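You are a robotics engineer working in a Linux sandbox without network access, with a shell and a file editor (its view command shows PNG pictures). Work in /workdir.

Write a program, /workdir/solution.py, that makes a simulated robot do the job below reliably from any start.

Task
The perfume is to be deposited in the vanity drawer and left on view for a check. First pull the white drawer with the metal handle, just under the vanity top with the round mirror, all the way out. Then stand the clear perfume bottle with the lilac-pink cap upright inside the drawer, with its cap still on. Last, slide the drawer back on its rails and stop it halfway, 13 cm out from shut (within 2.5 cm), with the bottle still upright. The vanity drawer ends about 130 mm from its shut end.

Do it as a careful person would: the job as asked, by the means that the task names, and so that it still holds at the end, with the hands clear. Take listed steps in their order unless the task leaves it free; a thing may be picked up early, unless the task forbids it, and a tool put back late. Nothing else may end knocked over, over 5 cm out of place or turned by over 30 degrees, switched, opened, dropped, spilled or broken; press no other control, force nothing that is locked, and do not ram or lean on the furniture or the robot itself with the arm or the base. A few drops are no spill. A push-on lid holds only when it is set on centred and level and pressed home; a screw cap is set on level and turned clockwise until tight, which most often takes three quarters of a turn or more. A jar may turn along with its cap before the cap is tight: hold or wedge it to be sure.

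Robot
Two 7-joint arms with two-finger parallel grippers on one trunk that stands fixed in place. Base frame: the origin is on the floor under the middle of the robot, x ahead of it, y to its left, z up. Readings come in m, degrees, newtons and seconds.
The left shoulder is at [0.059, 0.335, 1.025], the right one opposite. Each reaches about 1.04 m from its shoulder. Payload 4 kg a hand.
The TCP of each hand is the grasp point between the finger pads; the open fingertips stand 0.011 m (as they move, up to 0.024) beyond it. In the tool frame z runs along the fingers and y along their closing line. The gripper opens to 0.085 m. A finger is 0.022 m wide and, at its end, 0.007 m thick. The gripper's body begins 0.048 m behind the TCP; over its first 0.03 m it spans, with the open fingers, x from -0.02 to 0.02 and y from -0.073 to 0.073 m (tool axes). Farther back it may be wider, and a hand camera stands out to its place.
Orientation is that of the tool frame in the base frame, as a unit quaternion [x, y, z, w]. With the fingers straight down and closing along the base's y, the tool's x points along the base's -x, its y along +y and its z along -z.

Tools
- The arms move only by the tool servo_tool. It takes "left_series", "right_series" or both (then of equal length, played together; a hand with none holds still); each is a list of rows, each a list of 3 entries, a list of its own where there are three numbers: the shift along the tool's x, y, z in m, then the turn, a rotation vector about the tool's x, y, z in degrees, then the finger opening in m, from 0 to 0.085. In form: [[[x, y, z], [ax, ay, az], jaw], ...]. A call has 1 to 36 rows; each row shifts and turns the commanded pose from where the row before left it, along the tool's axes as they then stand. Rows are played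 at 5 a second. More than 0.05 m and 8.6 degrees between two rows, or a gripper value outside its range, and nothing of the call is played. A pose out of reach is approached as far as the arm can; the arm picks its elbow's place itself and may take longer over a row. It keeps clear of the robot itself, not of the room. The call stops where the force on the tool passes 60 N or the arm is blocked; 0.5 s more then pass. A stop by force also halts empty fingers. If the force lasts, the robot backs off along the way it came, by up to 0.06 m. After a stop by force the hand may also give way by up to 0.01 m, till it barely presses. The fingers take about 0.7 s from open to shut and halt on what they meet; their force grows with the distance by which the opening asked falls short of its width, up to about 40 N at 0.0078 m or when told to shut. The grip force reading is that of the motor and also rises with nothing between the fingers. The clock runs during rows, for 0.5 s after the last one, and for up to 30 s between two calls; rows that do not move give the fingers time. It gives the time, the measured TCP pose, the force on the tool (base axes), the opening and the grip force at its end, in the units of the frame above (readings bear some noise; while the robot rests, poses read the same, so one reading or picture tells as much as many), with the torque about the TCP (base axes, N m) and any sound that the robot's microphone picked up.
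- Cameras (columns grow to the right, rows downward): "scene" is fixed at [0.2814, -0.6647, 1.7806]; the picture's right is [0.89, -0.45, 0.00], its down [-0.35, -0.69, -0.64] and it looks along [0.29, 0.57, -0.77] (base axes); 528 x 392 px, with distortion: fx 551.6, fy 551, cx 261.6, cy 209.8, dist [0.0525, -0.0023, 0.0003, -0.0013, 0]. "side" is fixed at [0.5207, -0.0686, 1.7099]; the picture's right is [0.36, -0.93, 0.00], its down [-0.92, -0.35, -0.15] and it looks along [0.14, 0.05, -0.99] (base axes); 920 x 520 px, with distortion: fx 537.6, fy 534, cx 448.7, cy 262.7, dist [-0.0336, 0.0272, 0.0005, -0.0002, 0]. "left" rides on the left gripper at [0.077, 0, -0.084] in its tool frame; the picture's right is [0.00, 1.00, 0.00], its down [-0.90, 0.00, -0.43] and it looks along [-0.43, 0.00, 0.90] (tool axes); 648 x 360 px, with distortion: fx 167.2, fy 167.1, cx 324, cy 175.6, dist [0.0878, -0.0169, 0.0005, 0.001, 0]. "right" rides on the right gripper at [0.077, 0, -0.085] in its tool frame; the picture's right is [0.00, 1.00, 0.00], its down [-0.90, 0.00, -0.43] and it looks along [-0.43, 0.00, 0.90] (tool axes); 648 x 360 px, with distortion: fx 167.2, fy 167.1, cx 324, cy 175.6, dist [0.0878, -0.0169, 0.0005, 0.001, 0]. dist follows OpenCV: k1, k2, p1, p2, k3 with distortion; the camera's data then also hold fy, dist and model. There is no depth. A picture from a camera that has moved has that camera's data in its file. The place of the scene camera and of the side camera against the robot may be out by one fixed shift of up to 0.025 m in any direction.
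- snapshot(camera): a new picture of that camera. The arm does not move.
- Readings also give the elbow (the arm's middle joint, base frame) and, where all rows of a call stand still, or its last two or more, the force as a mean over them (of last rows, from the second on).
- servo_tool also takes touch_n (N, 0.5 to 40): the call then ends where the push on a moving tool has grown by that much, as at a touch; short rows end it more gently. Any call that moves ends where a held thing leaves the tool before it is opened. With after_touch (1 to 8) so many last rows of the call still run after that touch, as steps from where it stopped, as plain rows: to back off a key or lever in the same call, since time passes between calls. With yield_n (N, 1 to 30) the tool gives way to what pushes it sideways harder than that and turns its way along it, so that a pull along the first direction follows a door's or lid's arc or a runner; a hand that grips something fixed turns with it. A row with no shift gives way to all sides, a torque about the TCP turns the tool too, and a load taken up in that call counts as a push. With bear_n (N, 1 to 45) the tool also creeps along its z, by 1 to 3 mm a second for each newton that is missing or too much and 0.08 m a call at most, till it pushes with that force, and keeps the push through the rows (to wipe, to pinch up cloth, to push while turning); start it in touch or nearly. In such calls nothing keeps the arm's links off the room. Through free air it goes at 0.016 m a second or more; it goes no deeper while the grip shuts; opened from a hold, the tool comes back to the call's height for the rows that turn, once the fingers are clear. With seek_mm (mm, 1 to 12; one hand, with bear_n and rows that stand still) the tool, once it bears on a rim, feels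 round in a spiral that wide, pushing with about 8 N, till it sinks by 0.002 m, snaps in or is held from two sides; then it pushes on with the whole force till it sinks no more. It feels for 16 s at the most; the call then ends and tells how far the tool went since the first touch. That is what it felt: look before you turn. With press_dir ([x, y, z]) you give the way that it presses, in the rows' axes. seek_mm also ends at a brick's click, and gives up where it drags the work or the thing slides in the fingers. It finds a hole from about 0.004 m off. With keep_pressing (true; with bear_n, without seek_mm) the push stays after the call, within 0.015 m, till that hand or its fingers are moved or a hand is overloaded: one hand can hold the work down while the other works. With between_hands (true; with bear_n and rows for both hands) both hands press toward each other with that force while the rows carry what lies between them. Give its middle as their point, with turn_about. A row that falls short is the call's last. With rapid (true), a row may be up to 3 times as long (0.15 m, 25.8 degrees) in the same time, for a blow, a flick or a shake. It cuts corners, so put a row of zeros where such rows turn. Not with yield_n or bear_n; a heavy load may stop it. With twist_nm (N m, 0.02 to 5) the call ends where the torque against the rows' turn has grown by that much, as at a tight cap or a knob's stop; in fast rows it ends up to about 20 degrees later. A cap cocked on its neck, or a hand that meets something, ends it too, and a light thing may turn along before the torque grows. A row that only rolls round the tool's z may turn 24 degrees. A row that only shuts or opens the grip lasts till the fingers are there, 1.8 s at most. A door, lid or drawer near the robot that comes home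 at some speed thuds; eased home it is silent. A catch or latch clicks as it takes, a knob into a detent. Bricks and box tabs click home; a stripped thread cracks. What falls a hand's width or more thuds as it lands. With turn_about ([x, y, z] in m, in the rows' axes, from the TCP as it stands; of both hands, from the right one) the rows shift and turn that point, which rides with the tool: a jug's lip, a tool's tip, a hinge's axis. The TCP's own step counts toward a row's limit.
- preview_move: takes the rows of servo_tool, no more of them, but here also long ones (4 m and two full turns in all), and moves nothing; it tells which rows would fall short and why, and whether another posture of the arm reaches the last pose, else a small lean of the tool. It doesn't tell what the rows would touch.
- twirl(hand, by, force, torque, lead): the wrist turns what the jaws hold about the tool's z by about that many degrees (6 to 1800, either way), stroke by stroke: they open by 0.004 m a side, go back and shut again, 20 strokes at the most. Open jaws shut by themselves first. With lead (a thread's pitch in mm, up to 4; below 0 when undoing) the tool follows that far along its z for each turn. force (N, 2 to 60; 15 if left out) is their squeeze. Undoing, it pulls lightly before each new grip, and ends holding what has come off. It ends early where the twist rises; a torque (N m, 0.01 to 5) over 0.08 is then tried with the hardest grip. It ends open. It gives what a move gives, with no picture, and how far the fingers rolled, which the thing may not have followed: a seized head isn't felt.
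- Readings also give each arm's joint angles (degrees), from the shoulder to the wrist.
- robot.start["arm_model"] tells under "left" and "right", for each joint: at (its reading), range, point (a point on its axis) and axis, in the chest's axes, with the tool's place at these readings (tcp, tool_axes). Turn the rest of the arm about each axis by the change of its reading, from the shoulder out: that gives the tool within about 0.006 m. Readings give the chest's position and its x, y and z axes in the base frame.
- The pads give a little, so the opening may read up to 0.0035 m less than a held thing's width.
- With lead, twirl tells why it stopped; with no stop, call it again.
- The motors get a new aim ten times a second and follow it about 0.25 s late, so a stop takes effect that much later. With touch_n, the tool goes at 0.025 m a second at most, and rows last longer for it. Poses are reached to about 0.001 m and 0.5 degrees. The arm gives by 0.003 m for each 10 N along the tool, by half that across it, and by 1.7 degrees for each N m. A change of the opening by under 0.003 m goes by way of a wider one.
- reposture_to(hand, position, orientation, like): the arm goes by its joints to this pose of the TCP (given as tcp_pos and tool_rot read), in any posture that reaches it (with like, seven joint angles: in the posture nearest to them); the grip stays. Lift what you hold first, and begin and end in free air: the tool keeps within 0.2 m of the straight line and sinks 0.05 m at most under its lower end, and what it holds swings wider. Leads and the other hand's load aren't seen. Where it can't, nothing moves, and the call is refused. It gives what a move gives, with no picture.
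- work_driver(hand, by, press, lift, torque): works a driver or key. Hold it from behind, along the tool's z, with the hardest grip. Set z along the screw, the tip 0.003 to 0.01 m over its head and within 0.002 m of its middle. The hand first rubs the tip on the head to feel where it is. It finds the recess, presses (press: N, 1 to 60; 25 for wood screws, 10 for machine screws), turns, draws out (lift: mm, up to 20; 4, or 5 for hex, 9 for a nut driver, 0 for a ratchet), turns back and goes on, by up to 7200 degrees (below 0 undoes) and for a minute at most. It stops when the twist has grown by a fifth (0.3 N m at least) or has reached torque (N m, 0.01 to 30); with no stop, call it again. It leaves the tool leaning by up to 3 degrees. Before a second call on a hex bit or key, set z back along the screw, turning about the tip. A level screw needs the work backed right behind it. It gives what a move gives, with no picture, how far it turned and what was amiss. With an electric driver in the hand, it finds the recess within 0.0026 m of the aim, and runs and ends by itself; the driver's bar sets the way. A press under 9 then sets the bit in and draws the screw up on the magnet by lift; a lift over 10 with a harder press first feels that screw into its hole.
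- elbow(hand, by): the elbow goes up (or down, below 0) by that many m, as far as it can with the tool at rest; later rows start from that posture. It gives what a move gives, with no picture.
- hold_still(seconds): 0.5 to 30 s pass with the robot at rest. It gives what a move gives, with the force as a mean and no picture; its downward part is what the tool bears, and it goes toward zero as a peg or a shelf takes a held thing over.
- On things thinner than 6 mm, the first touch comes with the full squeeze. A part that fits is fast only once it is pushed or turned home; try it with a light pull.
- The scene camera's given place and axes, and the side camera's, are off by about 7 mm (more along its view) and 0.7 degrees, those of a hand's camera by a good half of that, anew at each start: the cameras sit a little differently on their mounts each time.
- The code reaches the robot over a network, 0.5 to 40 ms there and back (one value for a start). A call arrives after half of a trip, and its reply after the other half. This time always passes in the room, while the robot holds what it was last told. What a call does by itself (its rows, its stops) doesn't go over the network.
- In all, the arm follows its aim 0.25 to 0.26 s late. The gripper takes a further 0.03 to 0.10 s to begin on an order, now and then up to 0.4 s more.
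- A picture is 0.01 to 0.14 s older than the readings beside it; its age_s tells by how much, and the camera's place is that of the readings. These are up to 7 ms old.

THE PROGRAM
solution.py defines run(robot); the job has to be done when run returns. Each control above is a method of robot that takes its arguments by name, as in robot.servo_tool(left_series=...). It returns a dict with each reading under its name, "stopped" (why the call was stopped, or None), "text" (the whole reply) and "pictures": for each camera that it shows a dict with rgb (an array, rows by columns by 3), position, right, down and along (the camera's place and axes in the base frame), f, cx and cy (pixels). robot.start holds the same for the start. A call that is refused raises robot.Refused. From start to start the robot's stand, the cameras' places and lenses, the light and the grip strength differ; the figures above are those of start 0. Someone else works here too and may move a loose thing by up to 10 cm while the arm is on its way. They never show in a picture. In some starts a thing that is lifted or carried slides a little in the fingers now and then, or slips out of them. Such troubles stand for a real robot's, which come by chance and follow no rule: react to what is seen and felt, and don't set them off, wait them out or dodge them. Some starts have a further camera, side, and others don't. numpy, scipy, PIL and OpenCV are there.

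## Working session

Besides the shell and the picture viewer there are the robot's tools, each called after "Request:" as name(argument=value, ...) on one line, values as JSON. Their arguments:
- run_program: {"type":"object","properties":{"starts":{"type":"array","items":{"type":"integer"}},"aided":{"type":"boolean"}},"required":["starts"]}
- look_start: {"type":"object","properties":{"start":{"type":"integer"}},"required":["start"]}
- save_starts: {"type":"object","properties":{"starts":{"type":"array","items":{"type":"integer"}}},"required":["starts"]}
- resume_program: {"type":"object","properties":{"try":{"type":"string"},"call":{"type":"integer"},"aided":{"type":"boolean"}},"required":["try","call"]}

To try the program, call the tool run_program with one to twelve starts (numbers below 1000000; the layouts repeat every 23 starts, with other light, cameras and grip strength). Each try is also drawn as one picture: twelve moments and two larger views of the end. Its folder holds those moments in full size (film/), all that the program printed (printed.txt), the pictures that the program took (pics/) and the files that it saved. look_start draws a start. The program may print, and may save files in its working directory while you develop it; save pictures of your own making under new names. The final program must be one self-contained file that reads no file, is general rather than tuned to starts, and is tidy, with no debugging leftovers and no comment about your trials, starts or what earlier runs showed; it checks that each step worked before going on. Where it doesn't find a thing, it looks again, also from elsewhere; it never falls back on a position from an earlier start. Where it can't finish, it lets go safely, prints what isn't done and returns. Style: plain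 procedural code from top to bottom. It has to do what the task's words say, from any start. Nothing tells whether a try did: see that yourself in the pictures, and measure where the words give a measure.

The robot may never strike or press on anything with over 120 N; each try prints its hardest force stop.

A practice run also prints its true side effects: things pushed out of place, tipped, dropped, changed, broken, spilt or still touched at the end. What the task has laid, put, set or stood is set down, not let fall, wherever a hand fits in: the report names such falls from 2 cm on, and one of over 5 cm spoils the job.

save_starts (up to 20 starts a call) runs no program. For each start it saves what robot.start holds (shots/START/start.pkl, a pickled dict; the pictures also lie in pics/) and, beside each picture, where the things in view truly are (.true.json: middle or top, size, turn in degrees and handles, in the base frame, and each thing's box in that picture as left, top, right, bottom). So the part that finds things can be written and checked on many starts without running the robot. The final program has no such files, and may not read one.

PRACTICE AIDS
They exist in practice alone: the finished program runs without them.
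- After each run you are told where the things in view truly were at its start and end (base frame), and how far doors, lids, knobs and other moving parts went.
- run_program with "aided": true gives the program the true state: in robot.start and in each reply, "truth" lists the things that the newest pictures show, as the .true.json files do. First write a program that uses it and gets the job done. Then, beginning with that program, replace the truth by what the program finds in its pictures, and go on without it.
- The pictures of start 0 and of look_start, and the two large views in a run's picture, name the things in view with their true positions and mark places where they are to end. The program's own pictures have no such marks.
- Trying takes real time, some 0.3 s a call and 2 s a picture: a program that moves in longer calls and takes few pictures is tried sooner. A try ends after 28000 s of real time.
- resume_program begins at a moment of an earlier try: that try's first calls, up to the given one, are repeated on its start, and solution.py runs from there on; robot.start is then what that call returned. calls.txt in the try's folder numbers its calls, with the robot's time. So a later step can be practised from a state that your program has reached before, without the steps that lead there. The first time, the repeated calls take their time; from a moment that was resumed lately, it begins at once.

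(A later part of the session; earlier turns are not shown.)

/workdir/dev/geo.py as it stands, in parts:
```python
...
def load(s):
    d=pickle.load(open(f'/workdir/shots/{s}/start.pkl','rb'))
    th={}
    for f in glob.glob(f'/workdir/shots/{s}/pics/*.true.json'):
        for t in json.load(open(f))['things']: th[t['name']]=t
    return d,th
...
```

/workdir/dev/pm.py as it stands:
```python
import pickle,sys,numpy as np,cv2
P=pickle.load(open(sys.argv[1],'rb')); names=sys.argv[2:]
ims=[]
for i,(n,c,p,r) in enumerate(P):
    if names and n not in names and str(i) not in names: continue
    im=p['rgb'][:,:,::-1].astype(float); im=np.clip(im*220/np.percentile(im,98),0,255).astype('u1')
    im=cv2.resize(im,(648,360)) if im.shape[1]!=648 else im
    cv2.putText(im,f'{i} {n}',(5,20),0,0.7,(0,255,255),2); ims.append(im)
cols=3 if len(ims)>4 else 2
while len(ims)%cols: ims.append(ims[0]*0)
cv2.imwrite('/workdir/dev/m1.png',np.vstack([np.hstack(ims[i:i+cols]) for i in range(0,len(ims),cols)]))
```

Request:
run_program(starts=[130,131,132,133,134,135,136,137,138])

```text
start 130: the program ran to its end; ended at 136 s after 85 calls; force stops 0; side effects: none; picture: runs/013_start130/film.png
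truly, at the start (base frame, m): vanity drawer middle [0.896, 0.197, 0.626], slid to 0.0 (shut 0.0, open 0.26); perfume bottle middle [0.859, 0.166, 0.788], turned -45.0 degrees; dropper teat middle [0.565, 0.33, 0.77], slid to -0.0 (shut 0.0, open 0.002); dropper teat middle [0.562, 0.333, 0.77], slid to -0.0 (shut 0.0, open 0.002); dropper teat middle [0.618, 0.303, 0.766], slid to -0.0 (shut 0.0, open 0.002); dropper teat middle [0.615, 0.305, 0.765], slid to -0.0 (shut 0.0, open 0.002); short dropper middle [0.643, 0.332, 0.765], turned -42.0 degrees; dropper teat middle [0.667, 0.254, 0.766], slid to -0.0 (shut 0.0, open 0.002); dropper teat middle [0.665, 0.257, 0.765], slid to -0.0 (shut 0.0, open 0.002); long dropper middle [0.607, 0.381, 0.763], turned -42.0 degrees; begun small amber bottle middle [0.633, 0.359, 0.784], turned -45.0 degrees; short dropper middle [0.692, 0.285, 0.765], turned -41.0 degrees; unused small amber bottle middle [0.69, 0.307, 0.784], turned 5.0 degrees; large amber bottle middle [0.583, 0.42, 0.811], turned -45.0 degrees; dropper teat middle [0.726, 0.21, 0.765], slid to -0.0 (shut 0.0, open 0.002); dropper teat middle [0.729, 0.208, 0.766], slid to -0.0 (shut 0.0, open 0.002)
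truly, at the end (base frame, m): vanity drawer middle [0.803, 0.104, 0.626], slid to 0.131 (shut 0.0, open 0.26); perfume bottle middle [0.736, 0.058, 0.614], turned -113.0 degrees; dropper teat middle [0.729, 0.208, 0.766], slid to -0.0 (shut 0.0, open 0.002); dropper teat middle [0.726, 0.21, 0.765], slid to -0.0 (shut 0.0, open 0.002); short dropper middle [0.755, 0.236, 0.765], turned -46.0 degrees; unused small amber bottle middle [0.741, 0.254, 0.784], turned 55.0 degrees; dropper teat middle [0.667, 0.254, 0.766], slid to -0.0 (shut 0.0, open 0.002); perfume cap middle [0.736, 0.058, 0.651], turned -113.0 degrees; dropper teat middle [0.665, 0.257, 0.765], slid to -0.0 (shut 0.0, open 0.002); short dropper middle [0.692, 0.285, 0.765], turned -41.0 degrees; unused small amber bottle middle [0.69, 0.307, 0.784], turned 5.0 degrees; dropper teat middle [0.618, 0.303, 0.766], slid to -0.0 (shut 0.0, open 0.002); dropper teat middle [0.615, 0.305, 0.765], slid to -0.0 (shut 0.0, open 0.002); short dropper middle [0.643, 0.332, 0.765], turned -42.0 degrees; begun small amber bottle middle [0.633, 0.359, 0.784], turned -45.0 degrees; dropper teat middle [0.565, 0.33, 0.77], slid to -0.0 (shut 0.0, open 0.002)
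truly, parts that move: vanity drawer slides from 0 (shut) to 260 (open) mm: 0 at the start, 0 to 259.9 on the way, 131 at the end; dropper teat slides from 0 (shut) to 2 (open) mm: -0 at the start, -0 to -0 on the way, -0 at the end
prelude (-0.07, -0.07, 0) [-17.  30.] [0.86  0.265 0.824]
Done: the perfume stands in the drawer, which is 128 mm out.

start 131: the program ran to its end; ended at 163 s after 104 calls; force stops 0; side effects: none; picture: runs/013_start131/film.png
truly, at the start (base frame, m): vanity drawer middle [0.86, 0.232, 0.626], slid to 0.0 (shut 0.0, open 0.26); perfume bottle middle [0.824, 0.202, 0.788], turned -45.0 degrees; large amber bottle middle [0.547, 0.455, 0.811], turned -45.0 degrees; begun small amber bottle middle [0.598, 0.395, 0.784], turned -45.0 degrees; dropper teat middle [0.529, 0.365, 0.77], slid to -0.0 (shut 0.0, open 0.002); dropper teat middle [0.526, 0.368, 0.77], slid to -0.0 (shut 0.0, open 0.002); dropper teat middle [0.583, 0.338, 0.766], slid to -0.0 (shut 0.0, open 0.002); dropper teat middle [0.58, 0.34, 0.765], slid to -0.0 (shut 0.0, open 0.002); short dropper middle [0.607, 0.368, 0.765], turned -42.0 degrees; long dropper middle [0.572, 0.417, 0.763], turned -42.0 degrees; unused small amber bottle middle [0.655, 0.342, 0.784], turned 5.0 degrees; dropper teat middle [0.632, 0.29, 0.766], slid to -0.0 (shut 0.0, open 0.002); dropper teat middle [0.629, 0.292, 0.765], slid to -0.0 (shut 0.0, open 0.002); short dropper middle [0.656, 0.32, 0.765], turned -41.0 degrees; unused small amber bottle middle [0.706, 0.29, 0.784], turned 55.0 degrees; dropper teat middle [0.691, 0.246, 0.765], slid to -0.0 (shut 0.0, open 0.002)
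truly, at the end (base frame, m): vanity drawer middle [0.767, 0.139, 0.626], slid to 0.1314 (shut 0.0, open 0.26); perfume bottle middle [0.702, 0.096, 0.614], turned -134.0 degrees; dropper teat middle [0.693, 0.243, 0.766], slid to -0.0 (shut 0.0, open 0.002); dropper teat middle [0.691, 0.246, 0.765], slid to -0.0 (shut 0.0, open 0.002); short dropper middle [0.72, 0.271, 0.765], turned -46.0 degrees; unused small amber bottle middle [0.706, 0.29, 0.784], turned 55.0 degrees; dropper teat middle [0.632, 0.29, 0.766], slid to -0.0 (shut 0.0, open 0.002); perfume cap middle [0.702, 0.096, 0.651], turned -134.0 degrees; dropper teat middle [0.629, 0.292, 0.765], slid to -0.0 (shut 0.0, open 0.002); short dropper middle [0.656, 0.32, 0.765], turned -41.0 degrees; unused small amber bottle middle [0.655, 0.342, 0.784], turned 5.0 degrees; dropper teat middle [0.583, 0.338, 0.766], slid to -0.0 (shut 0.0, open 0.002); dropper teat middle [0.58, 0.34, 0.765], slid to -0.0 (shut 0.0, open 0.002); short dropper middle [0.607, 0.368, 0.765], turned -42.0 degrees; begun small amber bottle middle [0.598, 0.395, 0.784], turned -45.0 degrees; dropper teat middle [0.529, 0.365, 0.77], slid to -0.0 (shut 0.0, open 0.002)
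truly, parts that move: vanity drawer slides from 0 (shut) to 260 (open) mm: 0 at the start, 0 to 259.8 on the way, 131.4 at the end; dropper teat slides from 0 (shut) to 2 (open) mm: -0 at the start, -0 to -0 on the way, -0 at the end
prelude (0.04, -0.088, 0) [ 1. 36.] [0.915 0.236 0.824]
Done: the perfume stands in the drawer, which is 131 mm out.

start 132: the program ran to its end; ended at 134 s after 85 calls; force stops 0; side effects: none; picture: runs/013_start132/film.png
truly, at the start (base frame, m): vanity drawer middle [0.86, 0.232, 0.626], slid to 0.0 (shut 0.0, open 0.26); perfume bottle middle [0.824, 0.202, 0.788], turned -45.0 degrees; dropper teat middle [0.529, 0.365, 0.77], slid to -0.0 (shut 0.0, open 0.002); dropper teat middle [0.526, 0.368, 0.77], slid to -0.0 (shut 0.0, open 0.002); dropper teat middle [0.583, 0.338, 0.766], slid to -0.0 (shut 0.0, open 0.002); dropper teat middle [0.58, 0.34, 0.765], slid to -0.0 (shut 0.0, open 0.002); dropper teat middle [0.632, 0.29, 0.766], slid to -0.0 (shut 0.0, open 0.002); dropper teat middle [0.629, 0.292, 0.765], slid to -0.0 (shut 0.0, open 0.002); short dropper middle [0.607, 0.368, 0.765], turned -42.0 degrees; short dropper middle [0.656, 0.32, 0.765], turned -41.0 degrees; unused small amber bottle middle [0.655, 0.342, 0.784], turned 5.0 degrees; long dropper middle [0.572, 0.417, 0.763], turned -42.0 degrees; begun small amber bottle middle [0.598, 0.395, 0.784], turned -45.0 degrees; dropper teat middle [0.693, 0.243, 0.766], slid to -0.0 (shut 0.0, open 0.002); dropper teat middle [0.691, 0.246, 0.765], slid to -0.0 (shut 0.0, open 0.002); unused small amber bottle middle [0.706, 0.29, 0.784], turned 55.0 degrees
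truly, at the end (base frame, m): vanity drawer middle [0.768, 0.14, 0.626], slid to 0.1302 (shut 0.0, open 0.26); perfume bottle middle [0.703, 0.095, 0.614], turned -110.0 degrees; dropper teat middle [0.693, 0.243, 0.766], slid to -0.0 (shut 0.0, open 0.002); dropper teat middle [0.691, 0.246, 0.765], slid to -0.0 (shut 0.0, open 0.002); short dropper middle [0.72, 0.271, 0.765], turned -46.0 degrees; unused small amber bottle middle [0.706, 0.29, 0.784], turned 55.0 degrees; dropper teat middle [0.632, 0.29, 0.766], slid to -0.0 (shut 0.0, open 0.002); dropper teat middle [0.629, 0.292, 0.765], slid to -0.0 (shut 0.0, open 0.002); perfume cap middle [0.703, 0.095, 0.651], turned -110.0 degrees; short dropper middle [0.656, 0.32, 0.765], turned -41.0 degrees; unused small amber bottle middle [0.655, 0.342, 0.784], turned 5.0 degrees; dropper teat middle [0.583, 0.338, 0.766], slid to -0.0 (shut 0.0, open 0.002); dropper teat middle [0.58, 0.34, 0.765], slid to -0.0 (shut 0.0, open 0.002); short dropper middle [0.607, 0.368, 0.765], turned -42.0 degrees; begun small amber bottle middle [0.598, 0.395, 0.784], turned -45.0 degrees; dropper teat middle [0.529, 0.365, 0.77], slid to -0.0 (shut 0.0, open 0.002)
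truly, parts that move: vanity drawer slides from 0 (shut) to 260 (open) mm: 0 at the start, 0 to 259.9 on the way, 130.2 at the end; dropper teat slides from 0 (shut) to 2 (open) mm: -0 at the start, -0 to -0 on the way, -0 at the end
prelude (-0.07, -0.07, 0) [-16.  30.] [0.824 0.3   0.824]
Done: the perfume stands in the drawer, which is 129 mm out.

start 133: the program ran to its end; ended at 135 s after 85 calls; force stops 0; side effects: none; picture: runs/013_start133/film.png
truly, at the start (base frame, m): vanity drawer middle [0.86, 0.232, 0.626], slid to 0.0 (shut 0.0, open 0.26); perfume bottle middle [0.824, 0.202, 0.788], turned -45.0 degrees; dropper teat middle [0.529, 0.365, 0.77], slid to -0.0 (shut 0.0, open 0.002); dropper teat middle [0.526, 0.368, 0.77], slid to -0.0 (shut 0.0, open 0.002); dropper teat middle [0.583, 0.338, 0.766], slid to -0.0 (shut 0.0, open 0.002); begun small amber bottle middle [0.598, 0.395, 0.784], turned -45.0 degrees; short dropper middle [0.607, 0.368, 0.765], turned -42.0 degrees; long dropper middle [0.572, 0.417, 0.763], turned -42.0 degrees; large amber bottle middle [0.547, 0.455, 0.811], turned -45.0 degrees; dropper teat middle [0.632, 0.29, 0.766], slid to -0.0 (shut 0.0, open 0.002); unused small amber bottle middle [0.655, 0.342, 0.784], turned 5.0 degrees; short dropper middle [0.656, 0.32, 0.765], turned -41.0 degrees; unused small amber bottle middle [0.706, 0.29, 0.784], turned 55.0 degrees; dropper teat middle [0.693, 0.243, 0.766], slid to -0.0 (shut 0.0, open 0.002); short dropper middle [0.72, 0.271, 0.765], turned -46.0 degrees; perfume cap middle [0.824, 0.202, 0.825], turned -45.0 degrees
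truly, at the end (base frame, m): vanity drawer middle [0.768, 0.14, 0.626], slid to 0.1303 (shut 0.0, open 0.26); perfume bottle middle [0.702, 0.097, 0.614], turned -97.0 degrees; vanity drawer top [0.781, 0.156, 0.581], turned -45.0 degrees; dropper teat middle [0.693, 0.243, 0.766], slid to -0.0 (shut 0.0, open 0.002); dropper teat middle [0.691, 0.246, 0.765], slid to -0.0 (shut 0.0, open 0.002); short dropper middle [0.72, 0.271, 0.765], turned -46.0 degrees; unused small amber bottle middle [0.706, 0.29, 0.784], turned 55.0 degrees; dropper teat middle [0.632, 0.29, 0.766], slid to -0.0 (shut 0.0, open 0.002); perfume cap middle [0.702, 0.097, 0.651], turned -97.0 degrees; short dropper middle [0.656, 0.32, 0.765], turned -41.0 degrees; unused small amber bottle middle [0.655, 0.342, 0.784], turned 5.0 degrees; dropper teat middle [0.583, 0.338, 0.766], slid to -0.0 (shut 0.0, open 0.002); short dropper middle [0.607, 0.368, 0.765], turned -42.0 degrees; begun small amber bottle middle [0.598, 0.395, 0.784], turned -45.0 degrees; dropper teat middle [0.529, 0.365, 0.77], slid to -0.0 (shut 0.0, open 0.002); long dropper middle [0.572, 0.417, 0.763], turned -42.0 degrees
truly, parts that move: vanity drawer slides from 0 (shut) to 260 (open) mm: 0 at the start, 0 to 259.8 on the way, 130.3 at the end; dropper teat slides from 0 (shut) to 2 (open) mm: -0 at the start, -0 to -0 on the way, -0 at the end
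prelude (0.07, -0.07, 0) [-16.  30.] [0.924 0.203 0.824]
Done: the perfume stands in the drawer, which is 129 mm out.

start 134: the program ran to its end; ended at 137 s after 85 calls; force stops 0; side effects: none; picture: runs/013_start134/film.png
truly, at the start (base frame, m): vanity drawer middle [0.86, 0.232, 0.626], slid to 0.0 (shut 0.0, open 0.26); perfume bottle middle [0.824, 0.202, 0.788], turned -45.0 degrees; dropper teat middle [0.529, 0.365, 0.77], slid to -0.0 (shut 0.0, open 0.002); dropper teat middle [0.526, 0.368, 0.77], slid to -0.0 (shut 0.0, open 0.002); dropper teat middle [0.583, 0.338, 0.766], slid to -0.0 (shut 0.0, open 0.002); dropper teat middle [0.632, 0.29, 0.766], slid to -0.0 (shut 0.0, open 0.002); short dropper middle [0.607, 0.368, 0.765], turned -42.0 degrees; long dropper middle [0.572, 0.417, 0.763], turned -42.0 degrees; begun small amber bottle middle [0.598, 0.395, 0.784], turned -45.0 degrees; short dropper middle [0.656, 0.32, 0.765], turned -41.0 degrees; unused small amber bottle middle [0.655, 0.342, 0.784], turned 5.0 degrees; large amber bottle middle [0.547, 0.455, 0.811], turned -45.0 degrees; dropper teat middle [0.693, 0.243, 0.766], slid to -0.0 (shut 0.0, open 0.002); unused small amber bottle middle [0.706, 0.29, 0.784], turned 55.0 degrees; short dropper middle [0.72, 0.271, 0.765], turned -46.0 degrees; perfume cap middle [0.824, 0.202, 0.825], turned -45.0 degrees
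truly, at the end (base frame, m): vanity drawer middle [0.768, 0.14, 0.626], slid to 0.13 (shut 0.0, open 0.26); perfume bottle middle [0.702, 0.093, 0.614], turned -114.0 degrees; dropper teat middle [0.693, 0.243, 0.766], slid to -0.0 (shut 0.0, open 0.002); short dropper middle [0.72, 0.271, 0.765], turned -46.0 degrees; unused small amber bottle middle [0.706, 0.29, 0.784], turned 55.0 degrees; perfume cap middle [0.702, 0.093, 0.651], turned -114.0 degrees; dropper teat middle [0.632, 0.29, 0.766], slid to -0.0 (shut 0.0, open 0.002); short dropper middle [0.656, 0.32, 0.765], turned -41.0 degrees; unused small amber bottle middle [0.655, 0.342, 0.784], turned 5.0 degrees; dropper teat middle [0.583, 0.338, 0.766], slid to -0.0 (shut 0.0, open 0.002); short dropper middle [0.607, 0.368, 0.765], turned -42.0 degrees; begun small amber bottle middle [0.598, 0.395, 0.784], turned -45.0 degrees; dropper teat middle [0.529, 0.365, 0.77], slid to -0.0 (shut 0.0, open 0.002); long dropper middle [0.572, 0.417, 0.763], turned -42.0 degrees; dropper teat middle [0.902, -0.031, 0.885], slid to -0.0 (shut 0.0, open 0.002); dropper teat middle [0.904, -0.034, 0.885], slid to -0.0 (shut 0.0, open 0.002)
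truly, parts that move: vanity drawer slides from 0 (shut) to 260 (open) mm: 0 at the start, 0 to 260 on the way, 130 at the end; dropper teat slides from 0 (shut) to 2 (open) mm: -0 at the start, -0 to -0 on the way, -0 at the end; hair clip's sprung leg turns from 0 (shut) to 14 (open) degrees: -0 at the start, -0 to -0 on the way, -0 at the end
prelude (-0.07, -0.07, 0) [-16.  30.] [0.824 0.3   0.824]
Done: the perfume stands in the drawer, which is 130 mm out.

start 135: the program ran to its end; ended at 135 s after 85 calls; force stops 0; side effects: none; picture: runs/013_start135/film.png
truly, at the start (base frame, m): vanity drawer middle [0.86, 0.232, 0.626], slid to 0.0 (shut 0.0, open 0.26); perfume bottle middle [0.824, 0.202, 0.788], turned -45.0 degrees; dropper teat middle [0.529, 0.365, 0.77], slid to -0.0 (shut 0.0, open 0.002); dropper teat middle [0.526, 0.368, 0.77], slid to -0.0 (shut 0.0, open 0.002); dropper teat middle [0.583, 0.338, 0.766], slid to -0.0 (shut 0.0, open 0.002); dropper teat middle [0.58, 0.34, 0.765], slid to -0.0 (shut 0.0, open 0.002); dropper teat middle [0.632, 0.29, 0.766], slid to -0.0 (shut 0.0, open 0.002); dropper teat middle [0.629, 0.292, 0.765], slid to -0.0 (shut 0.0, open 0.002); short dropper middle [0.607, 0.368, 0.765], turned -42.0 degrees; long dropper middle [0.572, 0.417, 0.763], turned -42.0 degrees; short dropper middle [0.656, 0.32, 0.765], turned -41.0 degrees; begun small amber bottle middle [0.598, 0.395, 0.784], turned -45.0 degrees; unused small amber bottle middle [0.655, 0.342, 0.784], turned 5.0 degrees; dropper teat middle [0.691, 0.246, 0.765], slid to -0.0 (shut 0.0, open 0.002); dropper teat middle [0.693, 0.243, 0.766], slid to -0.0 (shut 0.0, open 0.002); large amber bottle middle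 [0.547, 0.455, 0.811], turned -45.0 degrees
truly, at the end (base frame, m): vanity drawer middle [0.767, 0.139, 0.626], slid to 0.1313 (shut 0.0, open 0.26); perfume bottle middle [0.707, 0.091, 0.614], turned -89.0 degrees; dropper teat middle [0.693, 0.243, 0.766], slid to -0.0 (shut 0.0, open 0.002); dropper teat middle [0.691, 0.246, 0.765], slid to -0.0 (shut 0.0, open 0.002); short dropper middle [0.72, 0.271, 0.765], turned -46.0 degrees; unused small amber bottle middle [0.706, 0.29, 0.784], turned 55.0 degrees; dropper teat middle [0.632, 0.29, 0.766], slid to -0.0 (shut 0.0, open 0.002); dropper teat middle [0.629, 0.292, 0.765], slid to -0.0 (shut 0.0, open 0.002); perfume cap middle [0.707, 0.091, 0.651], turned -89.0 degrees; short dropper middle [0.656, 0.32, 0.765], turned -41.0 degrees; unused small amber bottle middle [0.655, 0.342, 0.784], turned 5.0 degrees; dropper teat middle [0.583, 0.338, 0.766], slid to -0.0 (shut 0.0, open 0.002); dropper teat middle [0.58, 0.34, 0.765], slid to -0.0 (shut 0.0, open 0.002); short dropper middle [0.607, 0.368, 0.765], turned -42.0 degrees; begun small amber bottle middle [0.598, 0.395, 0.784], turned -45.0 degrees; dropper teat middle [0.526, 0.368, 0.77], slid to -0.0 (shut 0.0, open 0.002)
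truly, parts that move: vanity drawer slides from 0 (shut) to 260 (open) mm: 0 at the start, 0 to 260 on the way, 131.3 at the end; dropper teat slides from 0 (shut) to 2 (open) mm: -0 at the start, -0 to -0 on the way, -0 at the end
prelude (0.1, 0, 0) [-44.  32.] [0.896 0.132 0.824]
Done: the perfume stands in the drawer, which is 129 mm out.

start 136: the program ran to its end; ended at 150 s after 106 calls; force stops 0; side effects: perfume tipped; picture: runs/013_start136/film.png
truly, at the start (base frame, m): vanity drawer middle [0.86, 0.232, 0.626], slid to 0.0 (shut 0.0, open 0.26); perfume bottle middle [0.824, 0.202, 0.788], turned -45.0 degrees; dropper teat middle [0.583, 0.338, 0.766], slid to -0.0 (shut 0.0, open 0.002); dropper teat middle [0.529, 0.365, 0.77], slid to -0.0 (shut 0.0, open 0.002); dropper teat middle [0.632, 0.29, 0.766], slid to -0.0 (shut 0.0, open 0.002); dropper teat middle [0.526, 0.368, 0.77], slid to -0.0 (shut 0.0, open 0.002); short dropper middle [0.656, 0.32, 0.765], turned -41.0 degrees; short dropper middle [0.607, 0.368, 0.765], turned -42.0 degrees; unused small amber bottle middle [0.655, 0.342, 0.784], turned 5.0 degrees; long dropper middle [0.572, 0.417, 0.763], turned -42.0 degrees; begun small amber bottle middle [0.598, 0.395, 0.784], turned -45.0 degrees; dropper teat middle [0.693, 0.243, 0.766], slid to -0.0 (shut 0.0, open 0.002); unused small amber bottle middle [0.706, 0.29, 0.784], turned 55.0 degrees; short dropper middle [0.72, 0.271, 0.765], turned -46.0 degrees; large amber bottle middle [0.547, 0.455, 0.811], turned -45.0 degrees; perfume cap middle [0.824, 0.202, 0.825], turned -45.0 degrees
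truly, at the end (base frame, m): vanity drawer middle [0.676, 0.048, 0.626], slid to 0.2598 (shut 0.0, open 0.26); perfume bottle middle [0.763, 0.178, 0.774], turned 12.0 degrees; vanity drawer top [0.69, 0.065, 0.581], turned -45.0 degrees; dropper teat middle [0.583, 0.338, 0.766], slid to -0.0 (shut 0.0, open 0.002); short dropper middle [0.607, 0.368, 0.765], turned -42.0 degrees; dropper teat middle [0.529, 0.365, 0.77], slid to -0.0 (shut 0.0, open 0.002); begun small amber bottle middle [0.598, 0.395, 0.784], turned -45.0 degrees; dropper teat middle [0.526, 0.368, 0.77], slid to -0.0 (shut 0.0, open 0.002); unused small amber bottle middle [0.655, 0.342, 0.784], turned 5.0 degrees; dropper teat middle [0.632, 0.29, 0.766], slid to -0.0 (shut 0.0, open 0.002); dropper teat middle [0.629, 0.292, 0.765], slid to -0.0 (shut 0.0, open 0.002); long dropper middle [0.572, 0.417, 0.763], turned -42.0 degrees; short dropper middle [0.656, 0.32, 0.765], turned -41.0 degrees; large amber bottle middle [0.547, 0.455, 0.811], turned -45.0 degrees; unused small amber bottle middle [0.706, 0.29, 0.784], turned 55.0 degrees; dropper teat middle [0.691, 0.246, 0.765], slid to -0.0 (shut 0.0, open 0.002)
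truly, parts that move: vanity drawer slides from 0 (shut) to 260 (open) mm: 0 at the start, 0 to 259.8 on the way, 259.8 at the end; dropper teat slides from 0 (shut) to 2 (open) mm: -0 at the start, -0 to -0 on the way, -0 at the end
prelude (0, -0.1, 0) [ 0. 49.] [0.894 0.273 0.824]
Stopped because the perfume has fallen over. Not done: standing the perfume in it; leaving it halfway out.

start 137: the program ran to its end; ended at 129 s after 85 calls; force stops 0; side effects: none; picture: runs/013_start137/film.png
truly, at the start (base frame, m): vanity drawer middle [0.86, 0.232, 0.626], slid to 0.0 (shut 0.0, open 0.26); perfume bottle middle [0.824, 0.202, 0.788], turned -45.0 degrees; dropper teat middle [0.583, 0.338, 0.766], slid to -0.0 (shut 0.0, open 0.002); dropper teat middle [0.58, 0.34, 0.765], slid to -0.0 (shut 0.0, open 0.002); dropper teat middle [0.529, 0.365, 0.77], slid to -0.0 (shut 0.0, open 0.002); dropper teat middle [0.526, 0.368, 0.77], slid to -0.0 (shut 0.0, open 0.002); dropper teat middle [0.632, 0.29, 0.766], slid to -0.0 (shut 0.0, open 0.002); dropper teat middle [0.629, 0.292, 0.765], slid to -0.0 (shut 0.0, open 0.002); short dropper middle [0.607, 0.368, 0.765], turned -42.0 degrees; unused small amber bottle middle [0.655, 0.342, 0.784], turned 5.0 degrees; begun small amber bottle middle [0.598, 0.395, 0.784], turned -45.0 degrees; short dropper middle [0.656, 0.32, 0.765], turned -41.0 degrees; long dropper middle [0.572, 0.417, 0.763], turned -42.0 degrees; large amber bottle middle [0.547, 0.455, 0.811], turned -45.0 degrees; unused small amber bottle middle [0.706, 0.29, 0.784], turned 55.0 degrees; dropper teat middle [0.691, 0.246, 0.765], slid to -0.0 (shut 0.0, open 0.002)
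truly, at the end (base frame, m): vanity drawer middle [0.769, 0.141, 0.626], slid to 0.1293 (shut 0.0, open 0.26); perfume bottle middle [0.707, 0.091, 0.614], turned -90.0 degrees; dropper teat middle [0.693, 0.243, 0.766], slid to -0.0 (shut 0.0, open 0.002); dropper teat middle [0.691, 0.246, 0.765], slid to -0.0 (shut 0.0, open 0.002); short dropper middle [0.72, 0.271, 0.765], turned -46.0 degrees; unused small amber bottle middle [0.706, 0.29, 0.784], turned 55.0 degrees; perfume cap middle [0.707, 0.091, 0.651], turned -90.0 degrees; dropper teat middle [0.632, 0.29, 0.766], slid to -0.0 (shut 0.0, open 0.002); short dropper middle [0.656, 0.32, 0.765], turned -41.0 degrees; unused small amber bottle middle [0.655, 0.342, 0.784], turned 5.0 degrees; dropper teat middle [0.583, 0.338, 0.766], slid to -0.0 (shut 0.0, open 0.002); short dropper middle [0.607, 0.368, 0.765], turned -42.0 degrees; begun small amber bottle middle [0.598, 0.395, 0.784], turned -45.0 degrees; dropper teat middle [0.529, 0.365, 0.77], slid to -0.0 (shut 0.0, open 0.002); long dropper middle [0.572, 0.417, 0.763], turned -42.0 degrees; dropper teat middle [0.902, -0.031, 0.885], slid to -0.0 (shut 0.0, open 0.002)
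truly, parts that move: vanity drawer slides from 0 (shut) to 260 (open) mm: 0 at the start, 0 to 259.9 on the way, 129.3 at the end; dropper teat slides from 0 (shut) to 2 (open) mm: -0 at the start, -0 to -0 on the way, -0 at the end
prelude (0.1, 0, 0) [-45.  32.] [0.896 0.131 0.823]
Done: the perfume stands in the drawer, which is 128 mm out.

start 138: the program ran to its end; ended at 172 s after 112 calls; force stops 0; side effects: none; picture: runs/013_start138/film.png
truly, at the start (base frame, m): vanity drawer middle [0.896, 0.126, 0.626], slid to 0.0 (shut 0.0, open 0.26); perfume bottle middle [0.859, 0.096, 0.788], turned -45.0 degrees; dropper teat middle [0.564, 0.259, 0.77], slid to -0.0 (shut 0.0, open 0.002); dropper teat middle [0.561, 0.262, 0.77], slid to -0.0 (shut 0.0, open 0.002); dropper teat middle [0.618, 0.232, 0.766], slid to -0.0 (shut 0.0, open 0.002); dropper teat middle [0.615, 0.234, 0.765], slid to -0.0 (shut 0.0, open 0.002); long dropper middle [0.607, 0.311, 0.763], turned -42.0 degrees; short dropper middle [0.643, 0.262, 0.765], turned -42.0 degrees; dropper teat middle [0.665, 0.186, 0.765], slid to -0.0 (shut 0.0, open 0.002); dropper teat middle [0.667, 0.184, 0.766], slid to -0.0 (shut 0.0, open 0.002); begun small amber bottle middle [0.633, 0.289, 0.784], turned -45.0 degrees; large amber bottle middle [0.583, 0.349, 0.811], turned -45.0 degrees; short dropper middle [0.692, 0.214, 0.765], turned -41.0 degrees; unused small amber bottle middle [0.69, 0.236, 0.784], turned 5.0 degrees; dropper teat middle [0.726, 0.14, 0.765], slid to -0.0 (shut 0.0, open 0.002); dropper teat middle [0.729, 0.137, 0.766], slid to -0.0 (shut 0.0, open 0.002)
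truly, at the end (base frame, m): vanity drawer middle [0.803, 0.033, 0.626], slid to 0.1312 (shut 0.0, open 0.26); perfume bottle middle [0.738, -0.013, 0.614], turned -101.0 degrees; dropper teat middle [0.729, 0.137, 0.766], slid to -0.0 (shut 0.0, open 0.002); dropper teat middle [0.726, 0.14, 0.765], slid to -0.0 (shut 0.0, open 0.002); short dropper middle [0.755, 0.165, 0.765], turned -46.0 degrees; unused small amber bottle middle [0.741, 0.184, 0.784], turned 55.0 degrees; perfume cap middle [0.738, -0.013, 0.651], turned -101.0 degrees; dropper teat middle [0.667, 0.184, 0.766], slid to -0.0 (shut 0.0, open 0.002); dropper teat middle [0.665, 0.186, 0.765], slid to -0.0 (shut 0.0, open 0.002); short dropper middle [0.692, 0.214, 0.765], turned -41.0 degrees; unused small amber bottle middle [0.69, 0.236, 0.784], turned 5.0 degrees; dropper teat middle [0.618, 0.232, 0.766], slid to -0.0 (shut 0.0, open 0.002); dropper teat middle [0.615, 0.234, 0.765], slid to -0.0 (shut 0.0, open 0.002); short dropper middle [0.643, 0.262, 0.765], turned -42.0 degrees; begun small amber bottle middle [0.633, 0.289, 0.784], turned -45.0 degrees; dropper teat middle [0.564, 0.259, 0.77], slid to -0.0 (shut 0.0, open 0.002)
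truly, parts that move: vanity drawer slides from 0 (shut) to 260 (open) mm: 0 at the start, 0 to 259.9 on the way, 131.2 at the end; dropper teat slides from 0 (shut) to 2 (open) mm: -0 at the start, -0 to -0 on the way, -0 at the end
prelude (0.07, -0.07, 0) [-16.  42.] [0.959 0.096 0.823]
Done: the perfume stands in the drawer, which is 130 mm out.
```

```bash
cd /workdir && grep -E "set_jaw/grip|grip_bottle [0-9]" runs/013_start13[0-8]/log.txt | grep -v '>' | sed -E 's/runs\/013_start([0-9]+).*( o[0-9.]+) .*/\1\2/' | tr '\n' ' '; echo; sed -n '/=== main/,$p' runs/013_start136/log.txt | sed -n '/pull_drawer_out \[/,$p' | cut -c1-175 | head -52
```

```text
130 o0.0317 130 o0.0316 131 o0.0363 131 o0.0364 131 o0.0364 132 o0.0321 132 o0.0316 133 o0.0312 133 o0.0312 134 o0.0329 134 o0.0317 135 o0.0264 135 o0.0262 136 o0.0364 136 o0.0356 136 o0.035 137 o0.0264 137 o0.0263 138 o0.0332 138 o0.0291 138 o0.0291 
> pull_drawer_out [-0.1835, -0.1837, -0.0002]
52 t83.7 l find_bottle/stand_bottle_in_drawer p[0.668, 0.1756, 0.9068] F[-0.1, 0.3, 0.8] T[0.0, -0.02, 0.0] o0.0852 g0.1 
53 snap left find_bottle/stand_bottle_in_drawer []
54 t85.1 l find_bottle/stand_bottle_in_drawer p[0.7591, 0.2695, 0.9035] F[0.5, -0.4, -0.4] T[0.09, 0.02, 0.01] o0.0852 g0.0 
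55 snap left find_bottle/stand_bottle_in_drawer []
> match_cap {'centre': [0.8904, 0.274, 0.8254], 'axis': [0.0019, -0.0021, 1.0], 'misfit': 0.2675}
> reaching_way [0.0312, 45.778]
56 t88.0 l grip_bottle/stand_bottle_in_drawer p[0.8406, 0.2761, 0.8948] F[-0.2, -0.4, -0.1] T[0.02, 0.02, -0.01] o0.0852 g0.1 
57 snap left grip_bottle/stand_bottle_in_drawer []
> standing_cap {'centre': [0.8904, 0.2735, 0.8249], 'axis': [-0.0, -0.0, 1.0], 'misfit': 0.3218}
58 t93.9 l grip_bottle/stand_bottle_in_drawer p[0.8898, 0.2742, 0.7934] F[-0.3, -0.1, 0.6] T[-0.05, -0.05, -0.04] o0.0852 g0.0 
59 snap left grip_bottle/stand_bottle_in_drawer []
> standing_cap {'centre': [0.8904, 0.2733, 0.8241], 'axis': [0.0, 0.0, 1.0], 'misfit': 0.52}
60 t94.9 l grip_bottle/stand_bottle_in_drawer p[0.891, 0.2724, 0.793] F[0.0, 0.1, -0.3] T[0.01, -0.02, -0.01] o0.0852 g0.0 
61 t96.8 l set_jaw/grip_bottle/stand_bottle_in_draw p[0.8908, 0.2726, 0.7925] F[-0.3, 0.9, 0.5] T[0.01, 0.02, 0.02] o0.0356 g39.6 
> grip_bottle 45.778
> held_foot [0.8905, 0.2727, 0.7545]
62 t97.9 l carry/deliver_bottle/stand_bottle_in_dra p[0.8918, 0.272, 0.8218] F[0.5, 0.1, -0.5] T[0.01, 0.02, 0.01] o0.0356 g39.5 
63 snap left check_hold/carry/deliver_bottle []
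64 t100.2 l carry/stand_on_vanity/deliver_bottle/sta p[0.7982, 0.1445, 0.824] F[0.0, -0.1, -1.3] T[-0.04, -0.03, 0.0] o0.0356 g39.1 
65 snap left check_hold/carry/stand_on_vanity []
> held_foot [0.8002, 0.1509, 0.7857]
66 t103.1 l set_down/stand_on_vanity/deliver_bottle/ p[0.7987, 0.1441, 0.7926] F[-0.5, -0.1, 0.5] T[0.01, -0.03, -0.01] o0.0356 g39.5 stopped in row 11 (left hand): the force 
67 snap left check_hold/set_down/stand_on_vanity []
> held_foot [0.7963, 0.1473, 0.7541]
68 t104.8 l set_jaw/release_bottle/stand_bottle_in_d p[0.7987, 0.1442, 0.7926] F[-0.3, 0.8, -0.1] T[0.03, -0.03, 0.0] o0.0513 g0.0 
69 t109.3 l release_bottle/stand_bottle_in_drawer p[0.7984, 0.1434, 0.8719] F[0.5, 0.2, -0.1] T[-0.01, 0.0, 0.0] o0.0513 g0.0 
70 t110.1 l release_bottle/stand_bottle_in_drawer p[0.7773, 0.1241, 0.8959] F[-0.5, 0.7, -0.3] T[-0.02, 0.05, 0.0] o0.0513 g0.0 
71 t111.4 l find_bottle/stand_bottle_in_drawer p[0.6665, 0.1373, 0.905] F[0.4, 0.9, 0.2] T[0.02, 0.0, -0.01] o0.0853 g0.0 
72 snap left find_bottle/stand_bottle_in_drawer []
73 t112.8 l find_bottle/stand_bottle_in_drawer p[0.7555, 0.2292, 0.9053] F[0.5, -0.9, -0.4] T[0.03, 0.03, 0.01] o0.0853 g0.1 
74 snap left find_bottle/stand_bottle_in_drawer []
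> match_cap {'centre': [0.7996, 0.1438, 0.8235], 'axis': [0.01, -0.0064, 0.9999], 'misfit': 0.2303}
> reaching_way [-44.9688, 30.0]
75 t114.2 l grip_bottle/stand_bottle_in_drawer p[0.7654, 0.1796, 0.8933] F[0.0, 0.9, 0.0] T[0.03, 0.02, 0.0] o0.0853 g0.1 
76 snap left grip_bottle/stand_bottle_in_drawer []
> standing_cap {'centre': [0.7991, 0.1436, 0.825], 'axis': [-0.0, 0.0, 1.0], 'misfit': 0.3043}
77 t119.3 l grip_bottle/stand_bottle_in_drawer p[0.7966, 0.1428, 0.7933] F[-0.2, -0.1, 0.5] T[0.0, 0.0, 0.01] o0.0853 g0.1 
78 snap left grip_bottle/stand_bottle_in_drawer []
> standing_cap {'centre': [0.7994, 0.1439, 0.8243], 'axis': [0.0, -0.0, 1.0], 'misfit': 0.4359}
79 t120.2 l grip_bottle/stand_bottle_in_drawer p[0.7997, 0.1438, 0.7937] F[0.6, 0.3, -0.3] T[-0.01, 0.0, 0.01] o0.0853 g0.1 
80 t122.1 l set_jaw/grip_bottle/stand_bottle_in_draw p[0.7996, 0.1437, 0.7939] F[-0.5, -0.8, -0.1] T[0.01, -0.02, 0.04] o0.035 g39.9 
> grip_bottle 30.0
> held_foot [0.7996, 0.1435, 0.7559]
81 t123.0 l carry/deliver_bottle/stand_bottle_in_dra p[0.7988, 0.143, 0.8251] F[0.3, -1.1, -0.3] T[-0.07, 0.2, -0.15] o0.035 g0.0 
82 snap left check_hold/carry/deliver_bottle []
> held_foot [0.7983, 0.1444, 0.7663]
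> well_held False
> held_foot [0.7983, 0.1444, 0.7663]
> well_held False
> held_foot [0.7983, 0.1444, 0.7663]
83 t124.2 l carry/stand_on_vanity/deliver_bottle/sta p[0.7989, 0.1428, 0.8239] F[-0.1, 1.0, -0.2] T[-0.04, -0.01, -0.01] o0.0001 g32.1 stopped in row 1 (left hand): the held t
```

```bash
cd /workdir && sed -n '/^83 t/,$p' runs/013_start136/log.txt | cut -c1-260 | head -14; python dev/pm.py runs/013_start136/pics.pkl 63 65 78 82 88 90
```

```text
83 t124.2 l carry/stand_on_vanity/deliver_bottle/sta p[0.7989, 0.1428, 0.8239] F[-0.1, 1.0, -0.2] T[-0.04, -0.01, -0.01] o0.0001 g32.1 stopped in row 1 (left hand): the held thing left the tool; the commanded pose is now the measured one
84 t126.3 l set_jaw/release_bottle/stand_bottle_in_d p[0.7989, 0.1428, 0.824] F[0.5, -0.4, -0.4] T[-0.01, 0.0, 0.0] o0.0421 g0.0 
85 t130.1 l release_bottle/stand_bottle_in_drawer p[0.7989, 0.1432, 0.9038] F[-0.2, 1.2, -0.8] T[0.02, 0.03, 0.0] o0.0421 g0.1 
86 t130.9 l release_bottle/stand_bottle_in_drawer p[0.7785, 0.122, 0.8938] F[0.1, 0.2, -0.2] T[-0.01, -0.01, -0.02] o0.0421 g0.0 
87 t132.8 l find_bottle/stand_bottle_in_drawer p[0.6643, 0.132, 0.9078] F[0.2, -0.9, -0.5] T[-0.02, 0.04, -0.03] o0.0853 g0.0 
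88 snap left find_bottle/stand_bottle_in_drawer []
89 t135.2 l find_bottle/stand_bottle_in_drawer p[0.7566, 0.2294, 0.906] F[0.5, 0.1, -0.2] T[0.0, -0.01, -0.01] o0.0853 g0.0 
90 snap left find_bottle/stand_bottle_in_drawer []
> match_cap None
91 t136.7 l find_bottle/stand_bottle_in_drawer p[0.6186, 0.2267, 0.9066] F[-1.0, 0.4, 0.0] T[-0.03, 0.03, -0.06] o0.0853 g0.0 
92 snap left find_bottle/stand_bottle_in_drawer []
> match_cap {'centre': [0.7353, 0.2044, 0.7749], 'axis': [0.5153, -0.6069, 0.6051], 'misfit': 0.9112}
93 t138.2 l find_bottle/stand_bottle_in_drawer p[0.5369, 0.1391, 0.9039] F[0.1, 0.7, 0.3] T[-0.05, 0.0, -0.02] o0.0853 g0.0 
94 snap left find_bottle/stand_bottle_in_drawer []
```

View /workdir/dev/m1.png

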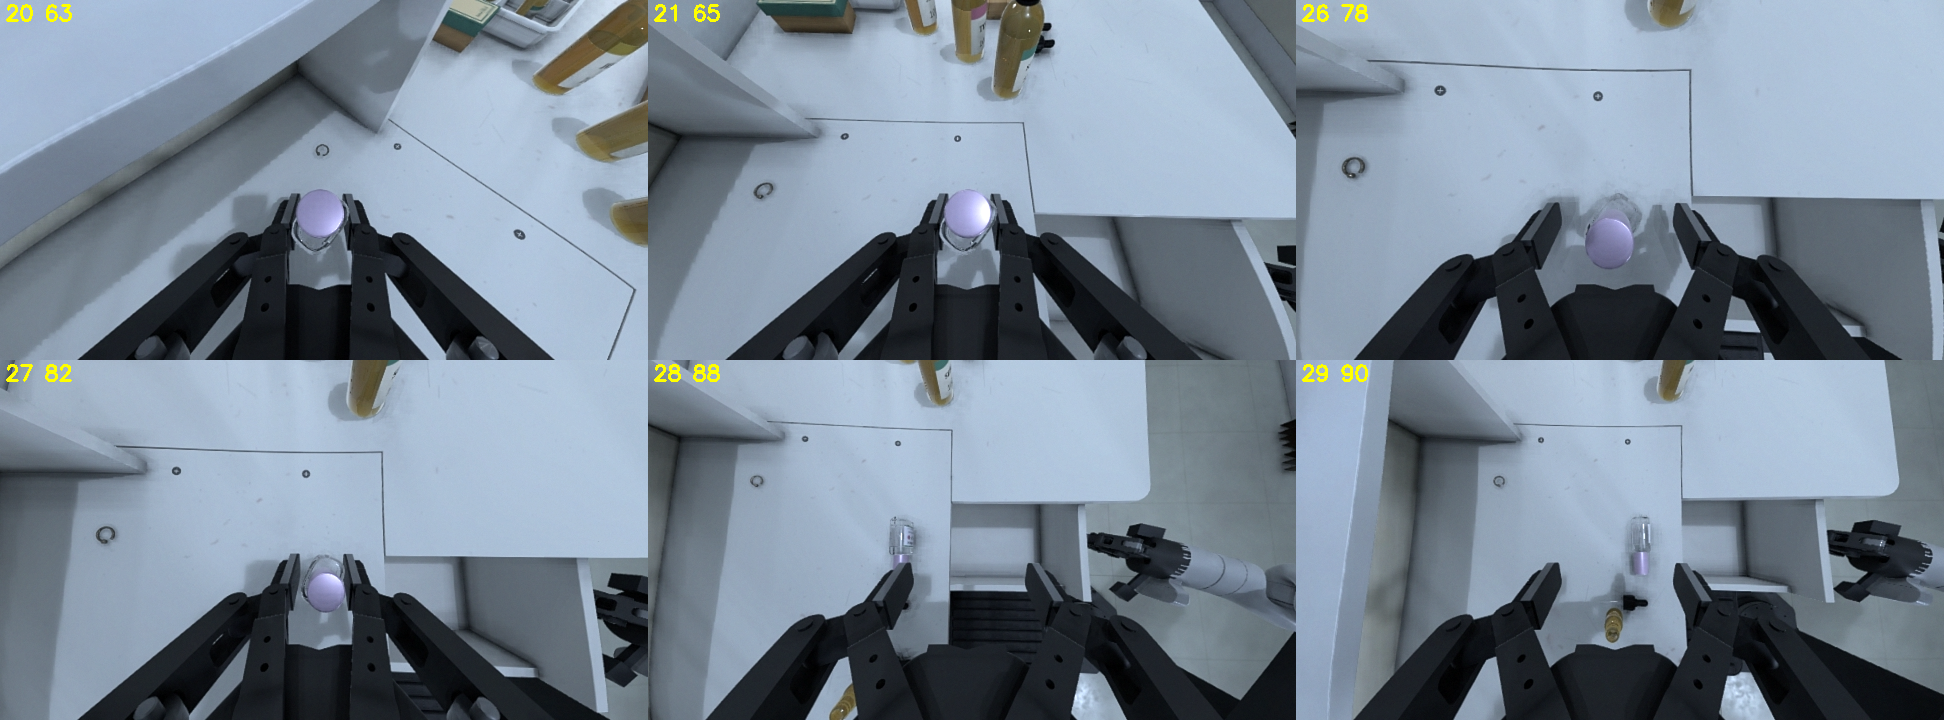

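```bash
cd /workdir && for f in runs/0{08,09,10,11,12,13}_*/log.txt; do if grep -q "well_held False" $f; then echo "== $f"; grep -B6 -A14 -m1 "well_held False" $f | grep -E "^[0-9]+ t" | sed -E 's/ F\[[^]]*\] T\[[^]]*\]//; s/stopped in row/st/' | cut -c1-125 | head -4; fi; done
```

```text
== runs/010_start13/log.txt
32 t56.0 l grip_bottle/stand_bottle_in_drawer p[0.8603, 0.1668, 0.7938] o0.0849 g0.2 
33 t58.1 l set_jaw/grip_bottle/stand_bottle_in_draw p[0.8597, 0.1668, 0.7926] o0.0266 g43.0 
34 t59.5 l move_bottle/stand_bottle_in_drawer p[0.8592, 0.1673, 0.8237] o0.0266 g42.2 
36 t60.4 l carry/put_on_vanity/move_bottle p[0.8593, 0.1673, 0.8241] o0.0266 g42.9 
== runs/010_start20/log.txt
36 t61.5 l carry/move_bottle/stand_bottle_in_drawer p[0.7604, 0.1524, 0.8255] o0.0274 g17.1 
38 t62.3 l carry/put_on_vanity/move_bottle p[0.7619, 0.1522, 0.8296] o0.0274 g27.9 
41 t63.7 l set_down/put_on_vanity p[0.7616, 0.152, 0.8253] o0.0274 g28.1 st 3 (left hand): the force on the tool changed by a
43 t65.3 l set_jaw/release_bottle/stand_bottle_in_d p[0.7609, 0.1522, 0.825] o0.0427 g0.0 
== runs/011_start101/log.txt
32 t56.5 l set_jaw/grip_bottle/stand_bottle_in_draw p[0.8595, 0.0956, 0.7926] o0.0264 g36.1 
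33 t57.5 l carry/deliver_bottle/stand_bottle_in_dra p[0.8599, 0.096, 0.8221] o0.0274 g35.6 
35 t58.4 l carry/stand_on_vanity/deliver_bottle/sta p[0.8598, 0.096, 0.8224] o0.0274 g35.5 
37 t59.9 l set_down/stand_on_vanity/deliver_bottle/ p[0.8602, 0.0968, 0.8151] o0.0274 g35.8 st 4 (left hand): the force on th
== runs/011_start108/log.txt
32 t57.3 l set_jaw/grip_bottle/stand_bottle_in_draw p[0.8254, 0.2011, 0.7955] o0.0263 g35.6 
33 t58.2 l carry/deliver_bottle/stand_bottle_in_dra p[0.8243, 0.2013, 0.8265] o0.0273 g32.5 
35 t60.0 l carry/stand_on_vanity/deliver_bottle/sta p[0.8393, 0.187, 0.8344] o0.0273 g35.5 
37 t61.6 l set_down/stand_on_vanity/deliver_bottle/ p[0.8393, 0.1885, 0.8235] o0.0273 g35.5 st 4 (left hand): the force on th
== runs/011_start109/log.txt
32 t60.0 l set_jaw/grip_bottle/stand_bottle_in_draw p[0.8247, 0.2019, 0.7917] o0.0263 g21.8 
33 t60.9 l carry/deliver_bottle/stand_bottle_in_dra p[0.8248, 0.2015, 0.8211] o0.0273 g21.0 
35 t61.8 l carry/stand_on_vanity/deliver_bottle/sta p[0.8249, 0.2013, 0.8208] o0.0273 g21.4 
37 t63.0 l set_down/stand_on_vanity/deliver_bottle/ p[0.825, 0.2013, 0.8181] o0.0273 g22.4 st 3 (left hand): the force on the
== runs/013_start136/log.txt
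80 t122.1 l set_jaw/grip_bottle/stand_bottle_in_draw p[0.7996, 0.1437, 0.7939] o0.035 g39.9 
81 t123.0 l carry/deliver_bottle/stand_bottle_in_dra p[0.7988, 0.143, 0.8251] o0.035 g0.0 
83 t124.2 l carry/stand_on_vanity/deliver_bottle/sta p[0.7989, 0.1428, 0.8239] o0.0001 g32.1 st 1 (left hand): the held thing
84 t126.3 l set_jaw/release_bottle/stand_bottle_in_d p[0.7989, 0.1428, 0.824] o0.0421 g0.0 
```

```bash
cd /workdir/dev && cat > z5.py <<'E'
import pickle,glob,numpy as np
rows=[]
for f in sorted(glob.glob('/workdir/runs/*/pics.pkl')):
    try: P=pickle.load(open(f,'rb'))
    except Exception: continue
    L=[p['rgb'] for n,c,p,r in P if c=='left']
    if L: rows.append((max(np.percentile(i.max(2),97) for i in L), max((i.max(2)>248).mean() for i in L), f.split('/')[-2]))
rows.sort(); print(len(rows)); print(rows[:3]); print(rows[-8:])
rows=[]
for f in sorted(glob.glob('/workdir/shots/*/start.pkl')):
    i=pickle.load(open(f,'rb'))['pictures']['left']['rgb']; rows.append((np.percentile(i.max(2),97),f.split('/')[-2]))
rows.sort(); print(len(rows),rows[:3],rows[-5:])
E
python z5.py
```

```text
59
[(np.float64(119.0), np.float64(0.0), '012_start128'), (np.float64(128.0), np.float64(0.0), '004_start18'), (np.float64(130.0), np.float64(0.0), '013_start133')]
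[(np.float64(176.0), np.float64(6.001371742112483e-05), '006_start24'), (np.float64(177.0), np.float64(6.858710562414266e-05), '010_start19'), (np.float64(178.0), np.float64(9.859396433470508e-05), '013_start130'), (np.float64(178.0), np.float64(0.00019718792866941015), '010_start22'), (np.float64(182.0), np.float64(0.0001328875171467764), '010_start23'), (np.float64(190.0), np.float64(0.0004715363511659808), '011_start102'), (np.float64(192.0), np.float64(0.00012431412894375857), '011_start100'), (np.float64(199.0), np.float64(0.0002914951989026063), '011_start110')]
40 [(np.float64(121.0), '18'), (np.float64(125.0), '13'), (np.float64(125.0), '16')] [(np.float64(161.0), '2'), (np.float64(164.0), '31'), (np.float64(169.0), '25'), (np.float64(170.0), '32'), (np.float64(174.0), '27')]
```

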